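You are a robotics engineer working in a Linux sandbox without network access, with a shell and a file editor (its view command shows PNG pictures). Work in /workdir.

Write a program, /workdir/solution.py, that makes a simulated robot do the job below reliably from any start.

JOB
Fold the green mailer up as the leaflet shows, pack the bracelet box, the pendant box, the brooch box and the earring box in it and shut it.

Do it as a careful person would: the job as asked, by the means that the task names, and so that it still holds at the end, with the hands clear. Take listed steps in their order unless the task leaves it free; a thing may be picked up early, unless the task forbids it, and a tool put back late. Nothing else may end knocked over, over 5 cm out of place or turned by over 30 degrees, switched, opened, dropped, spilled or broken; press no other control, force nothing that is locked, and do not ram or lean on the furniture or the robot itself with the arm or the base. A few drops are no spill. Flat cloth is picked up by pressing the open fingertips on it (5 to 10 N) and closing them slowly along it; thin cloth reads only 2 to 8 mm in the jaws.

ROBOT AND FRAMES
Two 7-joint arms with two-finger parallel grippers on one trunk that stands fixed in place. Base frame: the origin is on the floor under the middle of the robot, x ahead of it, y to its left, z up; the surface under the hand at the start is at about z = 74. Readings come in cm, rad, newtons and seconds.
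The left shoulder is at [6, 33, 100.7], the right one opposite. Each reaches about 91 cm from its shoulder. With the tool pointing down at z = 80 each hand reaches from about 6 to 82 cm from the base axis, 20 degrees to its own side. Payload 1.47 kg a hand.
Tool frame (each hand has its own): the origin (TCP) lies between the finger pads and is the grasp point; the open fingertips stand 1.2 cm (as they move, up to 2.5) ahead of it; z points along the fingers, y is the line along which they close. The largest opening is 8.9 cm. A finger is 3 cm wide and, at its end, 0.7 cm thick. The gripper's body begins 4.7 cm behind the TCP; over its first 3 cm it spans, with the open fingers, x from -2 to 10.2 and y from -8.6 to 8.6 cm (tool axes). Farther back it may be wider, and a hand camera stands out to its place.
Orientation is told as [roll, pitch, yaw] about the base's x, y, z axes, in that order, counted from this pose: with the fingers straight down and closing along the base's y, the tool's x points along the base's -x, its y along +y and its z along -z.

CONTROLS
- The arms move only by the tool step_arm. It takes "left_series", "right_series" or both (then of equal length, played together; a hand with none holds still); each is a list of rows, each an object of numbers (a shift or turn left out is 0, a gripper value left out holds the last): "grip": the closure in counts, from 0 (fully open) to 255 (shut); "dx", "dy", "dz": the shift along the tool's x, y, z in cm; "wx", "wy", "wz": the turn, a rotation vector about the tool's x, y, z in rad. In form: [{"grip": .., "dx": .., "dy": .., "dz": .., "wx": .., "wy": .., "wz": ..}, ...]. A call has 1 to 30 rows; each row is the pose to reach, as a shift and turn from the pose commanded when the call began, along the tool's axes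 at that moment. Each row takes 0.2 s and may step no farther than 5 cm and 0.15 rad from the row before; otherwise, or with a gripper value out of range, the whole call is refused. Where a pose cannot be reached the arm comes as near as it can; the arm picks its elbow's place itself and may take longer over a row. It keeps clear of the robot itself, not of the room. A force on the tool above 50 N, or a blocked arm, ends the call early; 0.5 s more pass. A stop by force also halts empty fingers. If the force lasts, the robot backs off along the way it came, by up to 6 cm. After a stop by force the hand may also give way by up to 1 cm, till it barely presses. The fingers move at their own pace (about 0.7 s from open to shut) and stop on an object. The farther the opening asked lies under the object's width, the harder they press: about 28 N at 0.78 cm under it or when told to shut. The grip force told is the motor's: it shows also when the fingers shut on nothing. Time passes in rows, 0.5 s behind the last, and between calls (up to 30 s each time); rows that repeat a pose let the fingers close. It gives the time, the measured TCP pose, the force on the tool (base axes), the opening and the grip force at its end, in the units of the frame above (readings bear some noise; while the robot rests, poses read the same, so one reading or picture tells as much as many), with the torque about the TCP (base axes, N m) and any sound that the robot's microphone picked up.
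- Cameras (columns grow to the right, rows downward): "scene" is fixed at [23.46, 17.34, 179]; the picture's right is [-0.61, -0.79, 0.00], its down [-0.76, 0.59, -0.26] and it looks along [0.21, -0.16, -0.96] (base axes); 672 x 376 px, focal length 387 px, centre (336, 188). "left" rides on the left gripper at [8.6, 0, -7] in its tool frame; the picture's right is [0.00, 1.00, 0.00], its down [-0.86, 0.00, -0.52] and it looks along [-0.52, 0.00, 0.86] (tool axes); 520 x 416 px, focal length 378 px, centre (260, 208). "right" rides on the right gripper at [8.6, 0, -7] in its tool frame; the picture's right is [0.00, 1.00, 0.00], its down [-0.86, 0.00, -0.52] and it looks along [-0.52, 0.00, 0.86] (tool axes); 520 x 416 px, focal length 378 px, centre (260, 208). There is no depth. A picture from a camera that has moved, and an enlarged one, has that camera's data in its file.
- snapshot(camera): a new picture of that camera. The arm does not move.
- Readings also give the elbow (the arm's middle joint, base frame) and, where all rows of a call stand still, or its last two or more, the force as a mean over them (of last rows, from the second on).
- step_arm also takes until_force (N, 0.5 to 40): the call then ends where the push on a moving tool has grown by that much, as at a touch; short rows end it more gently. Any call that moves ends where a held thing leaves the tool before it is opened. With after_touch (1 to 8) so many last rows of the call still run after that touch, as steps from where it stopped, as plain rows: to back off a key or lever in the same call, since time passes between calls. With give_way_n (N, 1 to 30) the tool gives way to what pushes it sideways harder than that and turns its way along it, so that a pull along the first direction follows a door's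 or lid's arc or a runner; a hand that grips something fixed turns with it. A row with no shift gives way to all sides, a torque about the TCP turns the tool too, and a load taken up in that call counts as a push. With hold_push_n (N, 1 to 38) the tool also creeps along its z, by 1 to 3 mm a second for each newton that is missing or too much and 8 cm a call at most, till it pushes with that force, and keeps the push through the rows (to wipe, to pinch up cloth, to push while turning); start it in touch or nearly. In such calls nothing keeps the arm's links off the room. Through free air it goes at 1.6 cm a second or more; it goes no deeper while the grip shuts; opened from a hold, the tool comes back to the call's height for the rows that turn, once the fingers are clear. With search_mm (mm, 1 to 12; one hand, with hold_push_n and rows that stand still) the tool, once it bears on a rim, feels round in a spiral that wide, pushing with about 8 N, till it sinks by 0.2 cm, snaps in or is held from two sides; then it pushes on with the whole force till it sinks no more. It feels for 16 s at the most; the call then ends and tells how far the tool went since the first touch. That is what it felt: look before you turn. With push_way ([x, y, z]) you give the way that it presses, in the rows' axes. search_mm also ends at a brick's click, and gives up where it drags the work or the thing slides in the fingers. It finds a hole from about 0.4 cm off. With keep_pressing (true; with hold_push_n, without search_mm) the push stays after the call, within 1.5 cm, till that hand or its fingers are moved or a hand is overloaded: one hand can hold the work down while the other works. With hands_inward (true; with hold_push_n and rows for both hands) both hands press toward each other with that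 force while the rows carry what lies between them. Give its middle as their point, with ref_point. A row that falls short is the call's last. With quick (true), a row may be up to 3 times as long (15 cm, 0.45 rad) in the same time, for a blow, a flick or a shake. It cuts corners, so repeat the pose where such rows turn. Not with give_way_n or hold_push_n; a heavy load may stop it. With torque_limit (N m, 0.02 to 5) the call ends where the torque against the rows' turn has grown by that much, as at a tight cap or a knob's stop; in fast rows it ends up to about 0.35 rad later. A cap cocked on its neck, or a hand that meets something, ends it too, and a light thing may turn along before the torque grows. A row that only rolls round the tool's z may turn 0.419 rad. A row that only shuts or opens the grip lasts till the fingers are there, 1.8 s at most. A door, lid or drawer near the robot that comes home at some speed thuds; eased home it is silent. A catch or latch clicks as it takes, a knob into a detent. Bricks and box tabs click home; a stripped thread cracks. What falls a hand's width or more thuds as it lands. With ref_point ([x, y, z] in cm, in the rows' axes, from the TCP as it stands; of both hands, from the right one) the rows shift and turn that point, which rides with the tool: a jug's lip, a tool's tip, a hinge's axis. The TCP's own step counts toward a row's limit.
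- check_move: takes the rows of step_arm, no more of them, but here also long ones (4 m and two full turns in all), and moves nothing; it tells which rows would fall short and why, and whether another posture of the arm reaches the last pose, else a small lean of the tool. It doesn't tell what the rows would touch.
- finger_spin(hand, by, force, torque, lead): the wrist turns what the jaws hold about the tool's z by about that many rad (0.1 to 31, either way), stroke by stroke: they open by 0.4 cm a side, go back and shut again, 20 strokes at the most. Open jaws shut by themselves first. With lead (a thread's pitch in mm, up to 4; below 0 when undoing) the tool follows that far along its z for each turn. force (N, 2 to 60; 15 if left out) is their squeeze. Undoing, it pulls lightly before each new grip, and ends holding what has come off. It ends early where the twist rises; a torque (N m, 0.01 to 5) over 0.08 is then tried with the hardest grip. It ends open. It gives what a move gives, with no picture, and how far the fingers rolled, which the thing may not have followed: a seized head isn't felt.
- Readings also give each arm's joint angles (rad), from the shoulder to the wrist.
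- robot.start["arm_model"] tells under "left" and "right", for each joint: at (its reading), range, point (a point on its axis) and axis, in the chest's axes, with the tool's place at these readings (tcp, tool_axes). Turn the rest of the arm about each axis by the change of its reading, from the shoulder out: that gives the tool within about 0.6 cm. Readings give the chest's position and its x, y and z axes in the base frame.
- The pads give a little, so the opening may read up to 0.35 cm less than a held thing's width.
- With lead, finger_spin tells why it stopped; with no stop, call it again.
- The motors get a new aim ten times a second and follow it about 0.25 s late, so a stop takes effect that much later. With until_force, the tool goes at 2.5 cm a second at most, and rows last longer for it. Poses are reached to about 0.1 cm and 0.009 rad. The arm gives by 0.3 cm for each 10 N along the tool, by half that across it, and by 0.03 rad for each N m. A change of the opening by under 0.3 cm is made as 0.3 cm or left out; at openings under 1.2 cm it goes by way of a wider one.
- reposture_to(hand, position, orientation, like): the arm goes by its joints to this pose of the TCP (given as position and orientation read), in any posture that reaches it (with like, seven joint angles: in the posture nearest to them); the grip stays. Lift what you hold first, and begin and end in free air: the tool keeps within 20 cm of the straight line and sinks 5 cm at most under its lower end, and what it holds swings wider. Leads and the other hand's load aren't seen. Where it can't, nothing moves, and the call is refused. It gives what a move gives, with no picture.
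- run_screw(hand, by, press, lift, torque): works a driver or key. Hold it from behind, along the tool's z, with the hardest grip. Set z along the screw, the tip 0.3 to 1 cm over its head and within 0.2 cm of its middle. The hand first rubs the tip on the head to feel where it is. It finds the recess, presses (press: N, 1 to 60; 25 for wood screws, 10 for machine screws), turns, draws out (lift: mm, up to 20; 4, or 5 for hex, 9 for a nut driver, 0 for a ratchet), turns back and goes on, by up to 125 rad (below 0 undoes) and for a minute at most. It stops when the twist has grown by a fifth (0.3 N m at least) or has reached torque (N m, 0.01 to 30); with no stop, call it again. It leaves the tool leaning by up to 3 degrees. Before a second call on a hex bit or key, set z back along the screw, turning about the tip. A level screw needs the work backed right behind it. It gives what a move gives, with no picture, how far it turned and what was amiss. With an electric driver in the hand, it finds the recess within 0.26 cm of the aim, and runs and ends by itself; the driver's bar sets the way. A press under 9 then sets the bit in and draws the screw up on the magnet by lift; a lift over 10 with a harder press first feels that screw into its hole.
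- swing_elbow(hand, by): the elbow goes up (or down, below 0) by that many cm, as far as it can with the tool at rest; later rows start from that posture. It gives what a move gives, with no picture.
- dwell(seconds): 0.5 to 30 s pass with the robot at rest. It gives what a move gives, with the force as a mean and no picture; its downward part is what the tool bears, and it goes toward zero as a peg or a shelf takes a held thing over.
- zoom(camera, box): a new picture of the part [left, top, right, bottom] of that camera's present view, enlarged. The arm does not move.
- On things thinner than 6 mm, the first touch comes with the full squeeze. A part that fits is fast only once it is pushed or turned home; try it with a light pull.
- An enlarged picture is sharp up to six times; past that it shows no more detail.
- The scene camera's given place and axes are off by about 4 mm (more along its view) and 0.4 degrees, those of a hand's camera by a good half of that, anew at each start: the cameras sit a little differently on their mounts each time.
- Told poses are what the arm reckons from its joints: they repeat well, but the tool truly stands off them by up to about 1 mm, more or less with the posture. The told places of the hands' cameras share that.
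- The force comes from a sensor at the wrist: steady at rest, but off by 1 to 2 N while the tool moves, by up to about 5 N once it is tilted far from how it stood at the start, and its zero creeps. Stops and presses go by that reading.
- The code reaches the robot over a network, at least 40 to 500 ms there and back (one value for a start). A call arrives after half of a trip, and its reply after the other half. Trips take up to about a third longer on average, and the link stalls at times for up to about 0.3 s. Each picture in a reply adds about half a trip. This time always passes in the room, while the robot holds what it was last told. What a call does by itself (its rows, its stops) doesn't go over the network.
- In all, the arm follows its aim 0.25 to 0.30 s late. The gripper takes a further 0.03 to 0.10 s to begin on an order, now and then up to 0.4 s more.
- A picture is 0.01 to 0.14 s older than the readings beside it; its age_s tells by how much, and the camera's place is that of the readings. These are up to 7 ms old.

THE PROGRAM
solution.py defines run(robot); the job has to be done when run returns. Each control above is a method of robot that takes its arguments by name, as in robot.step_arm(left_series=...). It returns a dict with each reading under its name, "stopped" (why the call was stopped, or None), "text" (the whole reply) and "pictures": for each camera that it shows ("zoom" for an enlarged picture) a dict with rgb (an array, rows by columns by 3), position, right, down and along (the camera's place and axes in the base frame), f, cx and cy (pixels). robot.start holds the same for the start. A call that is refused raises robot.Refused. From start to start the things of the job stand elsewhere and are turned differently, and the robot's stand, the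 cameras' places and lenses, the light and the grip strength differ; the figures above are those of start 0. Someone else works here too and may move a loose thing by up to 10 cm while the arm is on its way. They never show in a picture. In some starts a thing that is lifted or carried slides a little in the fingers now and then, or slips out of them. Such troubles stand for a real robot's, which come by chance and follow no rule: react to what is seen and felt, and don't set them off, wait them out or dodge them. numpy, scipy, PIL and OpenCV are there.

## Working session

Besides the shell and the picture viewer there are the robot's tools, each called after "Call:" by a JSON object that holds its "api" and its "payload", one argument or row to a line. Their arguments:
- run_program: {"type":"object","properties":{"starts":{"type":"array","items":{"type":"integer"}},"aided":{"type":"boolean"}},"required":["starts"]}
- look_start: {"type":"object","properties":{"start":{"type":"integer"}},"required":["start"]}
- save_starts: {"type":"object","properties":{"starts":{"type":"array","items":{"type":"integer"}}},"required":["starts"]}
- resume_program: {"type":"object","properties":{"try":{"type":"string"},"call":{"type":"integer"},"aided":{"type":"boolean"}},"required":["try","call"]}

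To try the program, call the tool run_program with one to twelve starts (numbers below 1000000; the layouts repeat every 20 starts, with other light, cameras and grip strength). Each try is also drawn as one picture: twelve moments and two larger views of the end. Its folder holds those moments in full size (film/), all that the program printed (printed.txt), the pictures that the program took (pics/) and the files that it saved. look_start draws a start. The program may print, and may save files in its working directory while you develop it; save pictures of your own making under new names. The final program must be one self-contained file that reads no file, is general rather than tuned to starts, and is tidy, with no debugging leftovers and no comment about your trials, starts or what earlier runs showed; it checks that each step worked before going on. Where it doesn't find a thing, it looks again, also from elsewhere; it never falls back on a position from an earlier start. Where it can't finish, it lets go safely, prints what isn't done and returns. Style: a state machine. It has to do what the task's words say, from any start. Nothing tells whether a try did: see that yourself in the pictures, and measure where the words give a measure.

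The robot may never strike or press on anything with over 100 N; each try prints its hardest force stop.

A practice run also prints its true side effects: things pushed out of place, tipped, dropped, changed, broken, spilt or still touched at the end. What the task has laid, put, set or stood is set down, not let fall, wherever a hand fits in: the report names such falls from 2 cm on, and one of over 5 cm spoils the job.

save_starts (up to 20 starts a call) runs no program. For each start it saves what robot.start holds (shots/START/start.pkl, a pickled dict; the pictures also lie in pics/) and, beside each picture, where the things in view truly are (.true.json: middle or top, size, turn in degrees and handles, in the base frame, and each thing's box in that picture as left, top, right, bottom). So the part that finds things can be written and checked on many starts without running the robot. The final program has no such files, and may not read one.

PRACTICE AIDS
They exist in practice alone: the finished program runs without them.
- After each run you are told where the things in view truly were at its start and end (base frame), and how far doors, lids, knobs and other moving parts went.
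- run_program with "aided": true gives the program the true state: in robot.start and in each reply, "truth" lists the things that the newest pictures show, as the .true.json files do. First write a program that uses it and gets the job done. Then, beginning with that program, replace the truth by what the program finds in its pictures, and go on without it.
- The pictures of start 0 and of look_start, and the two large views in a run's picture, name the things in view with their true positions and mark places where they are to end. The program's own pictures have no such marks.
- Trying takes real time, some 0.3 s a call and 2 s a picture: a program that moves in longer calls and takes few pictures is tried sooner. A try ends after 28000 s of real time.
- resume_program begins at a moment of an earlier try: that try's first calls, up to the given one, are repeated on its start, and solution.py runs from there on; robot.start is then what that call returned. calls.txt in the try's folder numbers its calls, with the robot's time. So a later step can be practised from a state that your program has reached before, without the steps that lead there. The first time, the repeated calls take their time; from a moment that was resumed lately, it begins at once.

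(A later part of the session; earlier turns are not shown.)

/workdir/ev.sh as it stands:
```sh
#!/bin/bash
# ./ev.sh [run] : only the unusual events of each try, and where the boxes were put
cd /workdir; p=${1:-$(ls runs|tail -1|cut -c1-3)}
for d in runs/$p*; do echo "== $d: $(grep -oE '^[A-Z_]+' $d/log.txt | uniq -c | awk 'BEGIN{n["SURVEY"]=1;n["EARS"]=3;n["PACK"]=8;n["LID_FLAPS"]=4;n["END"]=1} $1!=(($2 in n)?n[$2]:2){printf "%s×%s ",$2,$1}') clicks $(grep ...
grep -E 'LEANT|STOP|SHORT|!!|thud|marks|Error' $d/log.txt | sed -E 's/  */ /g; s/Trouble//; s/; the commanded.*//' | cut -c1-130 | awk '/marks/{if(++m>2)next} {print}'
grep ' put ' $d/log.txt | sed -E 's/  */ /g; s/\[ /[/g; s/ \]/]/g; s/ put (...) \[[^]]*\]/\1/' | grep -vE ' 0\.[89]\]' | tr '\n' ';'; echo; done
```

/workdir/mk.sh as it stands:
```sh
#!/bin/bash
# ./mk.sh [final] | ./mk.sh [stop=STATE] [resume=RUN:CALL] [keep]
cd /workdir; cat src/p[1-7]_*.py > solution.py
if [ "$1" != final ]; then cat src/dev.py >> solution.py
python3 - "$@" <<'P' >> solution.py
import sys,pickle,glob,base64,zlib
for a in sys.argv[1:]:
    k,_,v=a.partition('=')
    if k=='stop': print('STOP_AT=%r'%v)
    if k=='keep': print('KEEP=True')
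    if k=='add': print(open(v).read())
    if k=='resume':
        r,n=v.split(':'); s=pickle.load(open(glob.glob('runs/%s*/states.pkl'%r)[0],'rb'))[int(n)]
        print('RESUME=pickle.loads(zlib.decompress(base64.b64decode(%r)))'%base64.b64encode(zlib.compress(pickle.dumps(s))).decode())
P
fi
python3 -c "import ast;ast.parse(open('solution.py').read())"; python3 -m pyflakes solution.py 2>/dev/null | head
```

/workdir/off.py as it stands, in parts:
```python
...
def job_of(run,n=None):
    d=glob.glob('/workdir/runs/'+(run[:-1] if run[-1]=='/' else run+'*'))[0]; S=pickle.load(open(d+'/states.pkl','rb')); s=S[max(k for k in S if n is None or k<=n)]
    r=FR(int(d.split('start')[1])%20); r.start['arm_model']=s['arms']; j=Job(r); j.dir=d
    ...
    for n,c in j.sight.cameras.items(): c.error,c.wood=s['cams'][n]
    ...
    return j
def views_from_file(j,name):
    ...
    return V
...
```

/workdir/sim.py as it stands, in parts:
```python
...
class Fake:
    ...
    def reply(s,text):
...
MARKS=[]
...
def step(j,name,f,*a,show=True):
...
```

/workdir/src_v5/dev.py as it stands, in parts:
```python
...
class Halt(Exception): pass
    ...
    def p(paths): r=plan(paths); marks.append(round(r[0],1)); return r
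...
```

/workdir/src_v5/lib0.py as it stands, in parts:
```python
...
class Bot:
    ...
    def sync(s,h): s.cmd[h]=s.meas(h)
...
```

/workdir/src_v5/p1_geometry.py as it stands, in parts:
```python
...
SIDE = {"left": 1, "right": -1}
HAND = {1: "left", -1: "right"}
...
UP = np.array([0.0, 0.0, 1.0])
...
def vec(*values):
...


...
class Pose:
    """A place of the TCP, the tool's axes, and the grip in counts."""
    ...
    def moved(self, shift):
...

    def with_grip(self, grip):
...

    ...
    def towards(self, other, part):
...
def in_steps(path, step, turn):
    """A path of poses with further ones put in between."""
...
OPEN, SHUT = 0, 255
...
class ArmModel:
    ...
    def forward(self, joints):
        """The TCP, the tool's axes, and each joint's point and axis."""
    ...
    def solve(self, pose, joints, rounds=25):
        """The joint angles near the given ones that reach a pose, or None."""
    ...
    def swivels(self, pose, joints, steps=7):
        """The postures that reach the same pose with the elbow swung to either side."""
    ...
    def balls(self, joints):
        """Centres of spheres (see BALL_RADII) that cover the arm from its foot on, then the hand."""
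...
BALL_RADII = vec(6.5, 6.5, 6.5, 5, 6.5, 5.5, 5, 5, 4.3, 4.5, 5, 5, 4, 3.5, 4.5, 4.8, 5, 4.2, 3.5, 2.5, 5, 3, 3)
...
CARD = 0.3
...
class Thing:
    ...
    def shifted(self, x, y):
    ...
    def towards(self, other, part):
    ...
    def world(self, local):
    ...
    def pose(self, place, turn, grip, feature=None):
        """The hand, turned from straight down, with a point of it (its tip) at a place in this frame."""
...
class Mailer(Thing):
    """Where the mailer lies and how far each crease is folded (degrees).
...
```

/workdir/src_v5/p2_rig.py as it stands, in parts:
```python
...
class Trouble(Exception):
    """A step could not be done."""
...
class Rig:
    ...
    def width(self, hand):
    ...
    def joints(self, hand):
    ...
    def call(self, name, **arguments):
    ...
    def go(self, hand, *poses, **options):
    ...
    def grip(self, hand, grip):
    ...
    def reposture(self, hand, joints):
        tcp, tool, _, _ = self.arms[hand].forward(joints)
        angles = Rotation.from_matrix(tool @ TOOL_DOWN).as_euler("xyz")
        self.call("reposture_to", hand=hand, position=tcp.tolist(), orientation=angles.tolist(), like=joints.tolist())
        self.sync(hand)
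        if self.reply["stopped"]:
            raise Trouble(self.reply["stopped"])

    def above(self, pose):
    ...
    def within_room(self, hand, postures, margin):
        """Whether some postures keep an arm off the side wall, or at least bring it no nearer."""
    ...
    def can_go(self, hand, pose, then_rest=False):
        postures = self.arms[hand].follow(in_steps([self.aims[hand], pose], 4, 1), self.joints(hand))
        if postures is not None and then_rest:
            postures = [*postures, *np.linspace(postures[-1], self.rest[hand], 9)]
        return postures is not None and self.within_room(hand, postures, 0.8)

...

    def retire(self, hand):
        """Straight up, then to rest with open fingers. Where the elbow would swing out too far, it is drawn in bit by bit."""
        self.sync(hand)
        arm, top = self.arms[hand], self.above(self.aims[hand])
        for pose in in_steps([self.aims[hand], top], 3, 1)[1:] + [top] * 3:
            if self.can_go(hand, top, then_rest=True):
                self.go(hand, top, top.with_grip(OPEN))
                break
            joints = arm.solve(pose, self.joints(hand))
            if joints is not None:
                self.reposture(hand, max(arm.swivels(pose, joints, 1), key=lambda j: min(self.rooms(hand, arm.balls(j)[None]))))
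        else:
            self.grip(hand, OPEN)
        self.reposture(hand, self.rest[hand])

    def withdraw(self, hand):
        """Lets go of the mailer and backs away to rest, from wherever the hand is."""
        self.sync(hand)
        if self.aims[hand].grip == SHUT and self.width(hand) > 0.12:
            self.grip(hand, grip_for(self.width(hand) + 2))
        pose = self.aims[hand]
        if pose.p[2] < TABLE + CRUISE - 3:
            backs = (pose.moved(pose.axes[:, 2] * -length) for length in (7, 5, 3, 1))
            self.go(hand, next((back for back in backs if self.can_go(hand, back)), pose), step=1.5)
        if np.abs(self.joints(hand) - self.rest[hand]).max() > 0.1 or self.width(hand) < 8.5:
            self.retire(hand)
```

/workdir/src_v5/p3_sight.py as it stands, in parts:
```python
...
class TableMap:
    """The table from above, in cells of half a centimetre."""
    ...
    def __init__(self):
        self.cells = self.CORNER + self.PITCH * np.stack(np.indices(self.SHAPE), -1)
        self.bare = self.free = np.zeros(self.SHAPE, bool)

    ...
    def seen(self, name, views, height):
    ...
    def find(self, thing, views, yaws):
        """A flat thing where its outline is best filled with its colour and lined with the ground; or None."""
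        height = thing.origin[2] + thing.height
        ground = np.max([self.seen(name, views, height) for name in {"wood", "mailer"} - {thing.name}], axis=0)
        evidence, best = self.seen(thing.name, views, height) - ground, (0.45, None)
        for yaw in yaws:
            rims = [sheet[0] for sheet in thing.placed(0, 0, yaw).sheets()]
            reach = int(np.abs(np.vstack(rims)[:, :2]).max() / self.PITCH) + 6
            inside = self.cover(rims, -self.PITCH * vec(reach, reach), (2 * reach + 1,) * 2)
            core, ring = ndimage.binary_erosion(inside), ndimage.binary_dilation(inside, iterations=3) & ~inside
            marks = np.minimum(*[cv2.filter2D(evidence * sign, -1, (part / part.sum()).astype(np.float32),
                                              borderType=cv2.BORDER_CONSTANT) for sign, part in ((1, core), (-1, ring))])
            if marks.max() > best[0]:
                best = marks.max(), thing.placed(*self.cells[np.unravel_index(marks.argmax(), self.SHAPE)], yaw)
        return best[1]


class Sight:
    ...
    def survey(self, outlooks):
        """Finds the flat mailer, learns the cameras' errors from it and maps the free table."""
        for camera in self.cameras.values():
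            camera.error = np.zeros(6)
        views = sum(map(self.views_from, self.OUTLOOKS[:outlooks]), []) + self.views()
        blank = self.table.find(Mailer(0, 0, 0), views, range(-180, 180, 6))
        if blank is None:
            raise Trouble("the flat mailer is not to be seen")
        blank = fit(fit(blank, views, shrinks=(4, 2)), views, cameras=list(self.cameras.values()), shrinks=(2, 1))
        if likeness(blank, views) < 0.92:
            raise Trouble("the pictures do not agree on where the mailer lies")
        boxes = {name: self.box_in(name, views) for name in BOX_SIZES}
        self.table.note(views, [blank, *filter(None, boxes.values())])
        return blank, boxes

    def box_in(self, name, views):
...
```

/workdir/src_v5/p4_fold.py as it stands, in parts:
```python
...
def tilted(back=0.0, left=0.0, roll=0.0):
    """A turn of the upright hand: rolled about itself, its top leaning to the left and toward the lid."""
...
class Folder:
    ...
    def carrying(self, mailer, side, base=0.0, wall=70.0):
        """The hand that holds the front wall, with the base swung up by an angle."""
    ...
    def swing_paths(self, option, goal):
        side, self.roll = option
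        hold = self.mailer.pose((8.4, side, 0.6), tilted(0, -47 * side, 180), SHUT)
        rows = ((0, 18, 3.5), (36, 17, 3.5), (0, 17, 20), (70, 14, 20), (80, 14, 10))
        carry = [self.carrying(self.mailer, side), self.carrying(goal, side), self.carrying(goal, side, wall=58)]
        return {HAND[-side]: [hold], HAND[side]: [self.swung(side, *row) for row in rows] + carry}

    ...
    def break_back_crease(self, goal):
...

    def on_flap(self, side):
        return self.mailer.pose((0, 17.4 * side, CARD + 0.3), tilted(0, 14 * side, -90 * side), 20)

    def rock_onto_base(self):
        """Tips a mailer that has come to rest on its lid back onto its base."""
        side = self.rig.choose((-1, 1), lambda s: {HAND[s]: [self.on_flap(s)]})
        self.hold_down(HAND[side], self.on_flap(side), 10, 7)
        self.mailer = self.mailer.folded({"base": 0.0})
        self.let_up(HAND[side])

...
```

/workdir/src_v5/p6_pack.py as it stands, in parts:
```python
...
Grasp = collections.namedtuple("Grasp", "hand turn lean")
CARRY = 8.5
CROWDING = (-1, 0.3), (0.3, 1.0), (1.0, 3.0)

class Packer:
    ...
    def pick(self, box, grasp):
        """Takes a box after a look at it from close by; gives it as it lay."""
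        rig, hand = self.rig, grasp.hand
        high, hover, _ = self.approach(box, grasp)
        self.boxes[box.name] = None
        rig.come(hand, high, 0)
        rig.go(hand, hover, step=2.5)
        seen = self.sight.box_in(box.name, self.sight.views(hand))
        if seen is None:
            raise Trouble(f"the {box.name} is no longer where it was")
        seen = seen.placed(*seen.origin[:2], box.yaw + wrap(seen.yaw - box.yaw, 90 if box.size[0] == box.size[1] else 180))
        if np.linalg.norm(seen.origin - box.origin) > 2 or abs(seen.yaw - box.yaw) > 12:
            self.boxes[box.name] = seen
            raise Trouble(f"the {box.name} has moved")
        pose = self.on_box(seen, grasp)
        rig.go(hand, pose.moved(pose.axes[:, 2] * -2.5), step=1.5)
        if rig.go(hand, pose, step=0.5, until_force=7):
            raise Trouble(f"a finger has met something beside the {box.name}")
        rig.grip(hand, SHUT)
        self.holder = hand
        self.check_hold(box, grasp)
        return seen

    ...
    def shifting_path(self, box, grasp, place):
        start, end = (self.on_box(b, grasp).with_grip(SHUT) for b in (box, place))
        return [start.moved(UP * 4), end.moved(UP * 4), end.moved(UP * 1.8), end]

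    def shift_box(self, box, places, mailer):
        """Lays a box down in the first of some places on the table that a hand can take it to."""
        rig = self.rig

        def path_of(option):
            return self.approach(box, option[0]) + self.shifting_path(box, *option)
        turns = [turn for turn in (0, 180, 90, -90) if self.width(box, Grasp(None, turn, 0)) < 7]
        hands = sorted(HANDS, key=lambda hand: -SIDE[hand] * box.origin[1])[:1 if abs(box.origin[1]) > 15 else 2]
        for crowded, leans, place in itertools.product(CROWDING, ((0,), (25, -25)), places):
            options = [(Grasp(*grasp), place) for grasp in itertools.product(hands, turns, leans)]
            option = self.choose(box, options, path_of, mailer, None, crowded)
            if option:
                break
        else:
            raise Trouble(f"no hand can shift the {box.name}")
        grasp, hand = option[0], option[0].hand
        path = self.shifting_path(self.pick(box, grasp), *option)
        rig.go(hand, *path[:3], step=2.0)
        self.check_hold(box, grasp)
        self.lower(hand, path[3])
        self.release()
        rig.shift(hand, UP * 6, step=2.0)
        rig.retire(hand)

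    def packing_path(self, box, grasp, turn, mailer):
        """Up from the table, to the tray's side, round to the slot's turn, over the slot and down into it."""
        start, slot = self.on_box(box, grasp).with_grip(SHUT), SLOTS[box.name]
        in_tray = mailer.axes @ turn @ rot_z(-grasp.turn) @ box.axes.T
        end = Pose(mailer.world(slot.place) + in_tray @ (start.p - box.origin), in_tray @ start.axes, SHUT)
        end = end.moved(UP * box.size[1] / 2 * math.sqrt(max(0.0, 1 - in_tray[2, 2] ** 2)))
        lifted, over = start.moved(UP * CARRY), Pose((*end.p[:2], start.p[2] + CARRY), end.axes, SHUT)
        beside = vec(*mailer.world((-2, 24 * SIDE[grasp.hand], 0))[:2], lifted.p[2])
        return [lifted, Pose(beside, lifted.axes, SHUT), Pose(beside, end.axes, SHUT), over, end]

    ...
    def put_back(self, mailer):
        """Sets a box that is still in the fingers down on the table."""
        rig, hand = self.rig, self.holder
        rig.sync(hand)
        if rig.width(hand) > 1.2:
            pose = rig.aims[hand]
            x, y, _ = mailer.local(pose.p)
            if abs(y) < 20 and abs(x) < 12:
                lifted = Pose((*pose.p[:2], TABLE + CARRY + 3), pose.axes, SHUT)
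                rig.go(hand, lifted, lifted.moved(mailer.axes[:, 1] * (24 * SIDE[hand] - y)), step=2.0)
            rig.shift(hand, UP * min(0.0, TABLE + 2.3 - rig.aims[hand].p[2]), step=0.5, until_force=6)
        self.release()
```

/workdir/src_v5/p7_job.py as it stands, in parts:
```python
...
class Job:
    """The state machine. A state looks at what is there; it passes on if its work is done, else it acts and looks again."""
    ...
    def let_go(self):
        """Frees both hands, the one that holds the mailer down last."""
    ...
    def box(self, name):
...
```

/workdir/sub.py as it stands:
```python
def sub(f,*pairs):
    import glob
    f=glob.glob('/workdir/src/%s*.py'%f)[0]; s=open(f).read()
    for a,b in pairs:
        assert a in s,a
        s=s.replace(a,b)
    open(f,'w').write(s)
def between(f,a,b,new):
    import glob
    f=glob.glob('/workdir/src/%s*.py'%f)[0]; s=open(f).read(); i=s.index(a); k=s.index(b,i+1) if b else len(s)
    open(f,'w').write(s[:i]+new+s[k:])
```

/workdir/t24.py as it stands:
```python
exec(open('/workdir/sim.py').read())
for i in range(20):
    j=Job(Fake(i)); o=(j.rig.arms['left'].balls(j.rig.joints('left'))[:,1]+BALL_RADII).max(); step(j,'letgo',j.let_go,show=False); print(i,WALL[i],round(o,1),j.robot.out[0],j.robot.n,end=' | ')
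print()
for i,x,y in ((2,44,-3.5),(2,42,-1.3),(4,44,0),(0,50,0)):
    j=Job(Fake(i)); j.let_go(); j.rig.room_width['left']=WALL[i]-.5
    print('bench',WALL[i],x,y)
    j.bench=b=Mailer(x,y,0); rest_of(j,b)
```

```bash
cd /workdir && cat > ed.py <<'E'
from sub import *
sub('p4',('''    def on_flap(self, side):
        return self.mailer.pose((0, 17.4 * side, CARD + 0.3), tilted(0, 14 * side, -90 * side), 20)''','''    def on_flap(self, side, grip=20):
        return self.mailer.pose((0, 17.4 * side, CARD + 0.3), tilted(0, 14 * side, -90 * side), grip)'''),
('lambda s: {HAND[s]: [self.on_flap(s)]})','lambda s: {HAND[s]: [self.on_flap(s, SHUT)]})'),
('self.on_flap(side), 10, 7)','self.on_flap(side, SHUT), 10, 7)'))
sub('p2',('''        self.call("reposture_to", hand=hand, position=tcp.tolist(), orientation=angles.tolist(), like=joints.tolist())
        self.sync(hand)
        if self.reply["stopped"]:
            raise Trouble(self.reply["stopped"])
''','''        for _ in range(2):
            stop = self.call("reposture_to", hand=hand, position=tcp.tolist(), orientation=angles.tolist(), like=joints.tolist())["stopped"]
            self.sync(hand)
            if not stop:
                return
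            if "left the tool" not in stop:
                break
        raise Trouble(stop.split(";")[0])
'''))
sub('p3',('''        self.bare = self.free = np.zeros(self.SHAPE, bool)''','''        self.bare = self.free = np.ones(self.SHAPE, bool)'''),
('''        ground = np.max([self.seen(name, views, height) for name in {"wood", "mailer"} - {thing.name}], axis=0)
        evidence, best = self.seen(thing.name, views, height) - ground, (0.45, None)
''','''        own, wood, card = (self.seen(name, views, height) for name in (thing.name, "wood", "mailer"))
        evidence, best = own - np.maximum(wood, card - own), (0.45, None)
'''),
('''            if marks.max() > best[0]:''','''            marks *= self.bare
            if marks.max() > best[0]:'''),
('''        for camera in self.cameras.values():
            camera.error = np.zeros(6)
        views =''','''        self.table = TableMap()
        for camera in self.cameras.values():
            camera.error = np.zeros(6)
        views ='''))
sub('p6',('''                return
            dodge =''','''                return
            if rig.width(hand) < 1.2:
                raise Trouble("the box has slipped out of the fingers")
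            dodge ='''),
('''        else:
            raise Trouble(f"no hand can shift''','''        else:
            self.boxes[box.name] = None
            raise Trouble(f"no hand can shift'''),
('CARRY = 8.5\n','OVER_TABLE, OVER_WALL = 4.5, 8.5\n'),
('[start.moved(UP * 4), end.moved(UP * 4), end','[start.moved(UP * OVER_TABLE), end.moved(UP * OVER_TABLE), end'),
('''        lifted, over = start.moved(UP * CARRY), Pose((*end.p[:2], start.p[2] + CARRY), end.axes, SHUT)
        beside = vec(*mailer.world((-2, 24 * SIDE[grasp.hand], 0))[:2], lifted.p[2])
        return [lifted, Pose(beside, lifted.axes, SHUT), Pose(beside, end.axes, SHUT), over, end]''',
'''        lifted, over = start.moved(UP * OVER_TABLE), Pose((*end.p[:2], start.p[2] + OVER_WALL), end.axes, SHUT)
        x, y, _ = mailer.world((-2, 24 * SIDE[grasp.hand], 0))
        return [lifted, Pose((x, y, lifted.p[2]), lifted.axes, SHUT), Pose((x, y, over.p[2]), end.axes, SHUT), over, end]'''),
('TABLE + CARRY + 3','TABLE + OVER_WALL + 3'))
E
python3 ed.py; cat > t27.py <<'E'
exec(open('off.py').read())
for run,n in (('076_start7',319),('075_start8',None)):
    for f in sorted(glob.glob('runs/%s/pics_*.pkl'%run)):
        k=int(f.split('_')[-1][:-4]); j=job_of(run,k); V=views_from_file(j,f.split('/')[-1])
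        for i in range(len(V)-2):
            if [v.camera.name for v in V[i:i+3]]==['left','right','scene']:
                b=j.sight.box_in('pendant box',V[i:i+3]); print(run,V[i].n,b and (b.origin,round(b.yaw)))
E
python3 t27.py; grep -B3 -A1 'no longer\|no hand' runs/075_start8/trace.txt | grep 'box pend\|MOVED' | head -4;  cat /tmp/rand1.txt | cut -c1-200 | tail -n +5
```

```text
076_start7 287 (array([ 62.22, -28.75,  74.  ]), 9)
076_start7 303 (array([ 47.34, -23.84,  74.  ]), 68)
076_start7 303 (array([ 47.34, -23.84,  74.  ]), 68)
076_start7 317 (array([ 52.6 , -19.87,  74.  ]), 70)
076_start7 317 (array([ 52.6 , -19.87,  74.  ]), 70)
076_start7 320 (array([ 52.6 , -19.88,  74.  ]), 69)
076_start7 317 (array([ 52.6 , -19.87,  74.  ]), 70)
076_start7 320 (array([ 52.6 , -19.88,  74.  ]), 69)
076_start7 323 (array([ 52.6 , -19.88,  74.  ]), 69)
075_start8 313 (array([ 41.55, -23.4 ,  74.  ]), 154)
075_start8 329 (array([ 53.51, -20.98,  74.  ]), 153)
075_start8 329 (array([ 53.51, -20.98,  74.  ]), 153)
075_start8 332 (array([ 53.51, -20.98,  74.  ]), 153)
075_start8 329 (array([ 53.51, -20.98,  74.  ]), 153)
075_start8 332 (array([ 53.51, -20.98,  74.  ]), 153)
075_start8 335 (array([ 53.51, -20.99,  74.  ]), 153)
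075_start8 332 (array([ 53.51, -20.98,  74.  ]), 153)
075_start8 335 (array([ 53.51, -20.99,  74.  ]), 153)
075_start8 338 (array([ 53.51, -20.98,  74.  ]), 153)
   box pendant box 3 [83.7 27.2 74.2] err [30.2 48.2 10.2]
```

```bash
cd /workdir && pgrep -f t26.py; cat > t28.py <<'E'
exec(open('/workdir/sim.py').read())
for x in eval(sys.argv[1]):
    for y in (-15,-7,2,10):
        row=[]
        for yaw in (-38,-20,0,20,38):
            j=Job(Fake(2)); j.robot.wall=max(49,y+56); j.let_go(); j.rig.room_width['left']=j.robot.wall-.5; j.folder.mailer=Mailer(x,y,yaw)
            goal=Mailer(np.clip(44,x-4,x+5),min(0,j.robot.wall-52.5),0)
            step(j,'%d %d %d'%(x,y,yaw),j.folder.break_back_crease,goal,show=False); row.append('%.1f@%d'%(max(MARKS[0]),np.argmax(MARKS[0])))
        print(x,y,*row,flush=True)
E
export OMP_NUM_THREADS=1; (python3 t28.py '(31,42,57)' > /tmp/a.txt &) ; python3 t28.py '(36,50)' > /tmp/b.txt; sleep 100; cat /tmp/a.txt /tmp/b.txt
```

```text
** 31 -15 38    out 50.0 5 retire gap -2.9 scoop_front_wall lim 0.06 l 7 retire marks 0.3@0 2s
31 -15 0.7@1 0.6@2 0.7@2 0.2@2 0.3@0
31 -7 1.0@1 1.0@1 0.9@2 0.9@2 0.5@2
31 2 0.4@3 0.4@3 0.7@2 0.9@2 0.4@2
31 10 0.3@3 0.4@3 0.2@3 0.4@2 0.5@2
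** 42 -15 38    out 52.9 8 retire gap 0.5 scoop_front_wall lim 0.06 l 7 retire marks 0.4@0 2s
42 -15 0.8@1 0.8@2 0.8@2 0.4@2 0.4@0
42 -7 1.1@2 1.1@2 0.8@2 0.4@2 0.4@2
42 2 0.4@3 0.7@2 0.5@3 0.5@2 0.5@2
42 10 0.3@3 0.4@3 0.3@2 0.6@2 0.6@2
   !! 57 -15 -38 the arms cannot reach the work
   !! 57 -15 -20 the arms cannot reach the work
57 -15 -inf@0 -inf@0 1.1@3 0.7@2 0.1@3
57 -7 0.4@2 1.0@3 0.9@3 0.9@3 0.5@3
57 2 0.8@2 0.9@3 0.8@2 0.9@2 0.5@3
57 10 0.2@2 0.7@3 1.0@2 0.5@3 0.4@3
** 36 -15 38    out 51.5 8 retire gap -1.9 scoop_front_wall lim 0.06 l 7 retire marks 0.3@0 2s
36 -15 0.8@1 0.7@2 0.7@2 0.4@2 0.3@0
36 -7 1.1@1 0.8@2 1.0@2 0.6@2 0.4@2
36 2 0.4@3 0.5@1 0.7@2 0.4@2 0.4@2
36 10 0.4@3 0.4@3 0.2@2 0.5@2 0.5@2
** 50 -15 38    out 50.4 5 retire gap -0.5 lay_and_square lim 0.06 l 7 retire marks 0.8@0 2s
50 -15 0.9@2 1.1@3 0.9@3 0.6@3 0.8@0
50 -7 1.1@2 0.7@3 0.7@3 0.7@3 0.6@2
50 2 0.8@2 0.5@2 0.6@2 0.6@2 0.7@2
50 10 0.5@3 0.5@2 0.8@2 0.8@2 0.3@3
```

```bash
cd /workdir && cat > ed.py <<'E'
from sub import *
sub('p4',('''        rows = ((0, 18, 3.5), (36, 17, 3.5), (0, 17, 20), (70, 14, 20), (80, 14, 10))
        carry = [self.carrying(self.mailer, side), self.carrying(goal, side), self.carrying(goal, side, wall=58)]
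''','''        rows = ((0, 18, 3.5), (32, 17, 3.5), (24, 21.5, 3.5), (22, 21, 20), (0, 17, 20), (45, 17, 20), (70, 14, 20), (80, 14, 10))
        carry = [self.carrying(self.mailer, side, 45), self.carrying(self.mailer, side), self.carrying(goal, side),
                 self.carrying(goal.shifted(-3, 0), side, wall=58).moved(UP * 4)]
'''))
between('p2','    def retire(self','    def withdraw(self','''    def retire(self, hand):
        """Straight up, then to rest with open fingers. Where the elbow would swing out too far, it is drawn in bit by bit."""
        self.sync(hand)
        arm, top = self.arms[hand], self.above(self.aims[hand])
        if not self.can_go(hand, top):
            top = top.towards(Pose(top.p, arm.forward(self.rest[hand])[1], top.grip), 0.4)
        for pose in in_steps([self.aims[hand], top], 3, 0.3)[1:] + [top] * 3:
            if self.can_go(hand, top, then_rest=True):
                self.go(hand, top, top.with_grip(OPEN))
                break
            joints = arm.solve(pose, self.joints(hand))
            postures = [] if joints is None else [j for j in arm.swivels(pose, joints, 1) if self.within_room(hand, [j], 0.8)]
            if postures:
                self.reposture(hand, min(postures, key=lambda j: np.linalg.norm((j - self.rest[hand])[:6])))
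        else:
            self.grip(hand, OPEN)
        self.reposture(hand, self.rest[hand])

''')
sub('p2',('in_steps([self.aims[hand], pose], 4, 1)','in_steps([self.aims[hand], pose], 4, 0.2)'))
E
python3 ed.py; export OMP_NUM_THREADS=1; (python3 t28.py '(31,42)' > /tmp/a.txt &) ; python3 t28.py '(36,50)' > /tmp/b.txt; sleep 15; cat /tmp/a.txt /tmp/b.txt; python3 t24.py | grep -v '^   [a-z]'
```

```text
31 -15 0.7@1 0.6@2 0.7@2 0.3@2 0.1@0
31 -7 1.0@1 1.0@1 0.9@2 0.9@2 0.5@2
31 2 0.4@3 0.4@3 0.8@2 0.9@2 0.4@2
31 10 0.3@3 0.4@3 0.2@3 0.4@2 0.5@2
** 42 -15 38    out 50.0 8 retire gap 0.5 scoop_front_wall lim 0.06 l 7 retire marks 0.4@0 3s
42 -15 0.8@1 0.8@2 0.8@2 0.4@2 0.4@0
42 -7 1.1@2 1.1@2 0.8@2 0.4@2 0.4@2
42 2 0.4@3 0.7@2 0.5@3 0.5@2 0.5@2
42 10 0.3@3 0.4@3 0.5@2 0.6@2 0.6@2
** 36 -15 38    out 48.8 8 retire gap -0.2 scoop_front_wall lim 0.06 l 7 retire marks 0.2@0 2s
36 -15 0.8@1 0.7@2 0.7@2 0.4@2 0.2@0
36 -7 1.1@1 1.0@2 1.0@2 0.6@2 0.4@2
36 2 0.4@0 0.4@1 0.8@2 0.4@2 0.4@2
36 10 0.4@3 0.4@3 0.2@2 0.5@0 0.5@2
50 -15 0.9@2 1.1@3 1.0@3 0.6@3 0.8@0
50 -7 1.1@2 0.7@3 0.7@3 0.7@3 0.6@2
50 2 0.8@2 0.5@2 0.6@2 0.6@2 0.7@2
50 10 0.5@3 0.5@2 0.8@2 0.8@2 0.3@3
0 64 52.1 52.1 4 | 1 69 48.5 48.5 4 | 2 49 43.8 45.8 4 | 3 49 43.7 45.6 4 | 4 54 42.0 45.3 4 | 5 54 46.5 46.7 5 | 6 59 48.3 48.3 4 | 7 54 42.8 45.5 4 | 8 74 48.2 48.2 5 | 9 64 49.4 49.4 4 | 10 59 49.9 49.9 4 | 11 69 50.5 50.5 4 | 12 59 47.7 48.3 7 | 13 54 47.3 47.3 5 | 14 49 46.1 46.9 4 | 15 59 48.9 48.9 5 | 16 54 42.7 45.4 5 | 17 49 45.8 46.8 4 | 18 54 48.3 48.3 4 | 19 59 50.7 50.7 4 | 
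bench 49 44 -3.5
bench 49 42 -1.3
bench 54 44 0
bench 64 50 0
```

```bash
cd /workdir && cat > t29.py <<'E'
exec(open('/workdir/sim.py').read())
j=Job(Fake(2)); j.let_go(); j.folder.mailer=Mailer(42,-15,38)
R=Fake.reposture_to; arm=j.rig.arms['left']
out=lambda q:(arm.balls(q)[:,1]+BALL_RADII).max()
def rp(s,hand,**k):
    if hand=='left': print(s.q[hand],arm.forward(s.q[hand])[0],np.array([out(q) for q in np.linspace(s.q[hand],k['like'],6)]).round(1))
    return R(s,hand,**k)
Fake.reposture_to=rp
j.folder.break_back_crease(Mailer(44,-3.5,0))
E
python3 t29.py
```

```text
[ 0.04 -0.4   0.06  2.25  0.02  1.29  1.66] [ 42.  29. 103.] [45.2 43.3 40.4 39.5 39.5 39.5]
[-0.2   0.1   1.2   2.53 -1.21  0.59 -2.68] [33.56 -0.   82.51] [39.5 39.5 39.5 39.5 39.5 39.5]
[ 0.15 -0.07  0.84  2.56 -0.89  0.5  -2.95] [33.57 -0.01 85.16] [39.5 39.5 40.2 40.9 41.6 42. ]
[ 1.62 -0.14 -0.61  2.53 -0.9   0.65 -2.99] [33.54  0.   87.76] [42.  42.9 43.7 44.4 45.  45.5]
[ 2.05 -0.32 -1.    2.48 -0.97  0.85 -2.99] [33.56  0.   90.44] [45.5 48.  49.8 49.9 48.2 45.2]
```

```bash
cd /workdir && cat > ed.py <<'E'
from sub import *
sub('p2',('''        if not self.can_go(hand, top):
            top = top.towards(Pose(top.p, arm.forward(self.rest[hand])[1], top.grip), 0.4)
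''','''        if not self.can_go(hand, top, then_rest=True):  # the wrist's roll is eased off its limit on the way
            top = Pose(top.p, arm.forward(self.joints(hand) * (1, 1, 1, 1, 1, 1, 0.75))[1], top.grip)
'''))
E
python3 ed.py; python3 t29.py; export OMP_NUM_THREADS=1; (python3 t28.py '(31,42)' > /tmp/a.txt &) ; python3 t28.py '(36,)' > /tmp/b.txt;python3 t24.py | grep  '^\*\|!!\|SHORT'; sleep 10; cat /tmp/a.txt /tmp/b.txt | grep -v '^[0-9]'; ./mk.sh
```

```text
[ 0.04 -0.4   0.06  2.25  0.02  1.29  1.66] [ 42.  29. 103.] [45.2 43.3 40.4 39.5 39.5 39.5]
[ 0.28 -0.49  0.72  2.43 -0.2   0.78 -2.94] [ 33.56  -0.   101.  ] [41.7 42.2 43.1 43.9 44.6 45.2]
```

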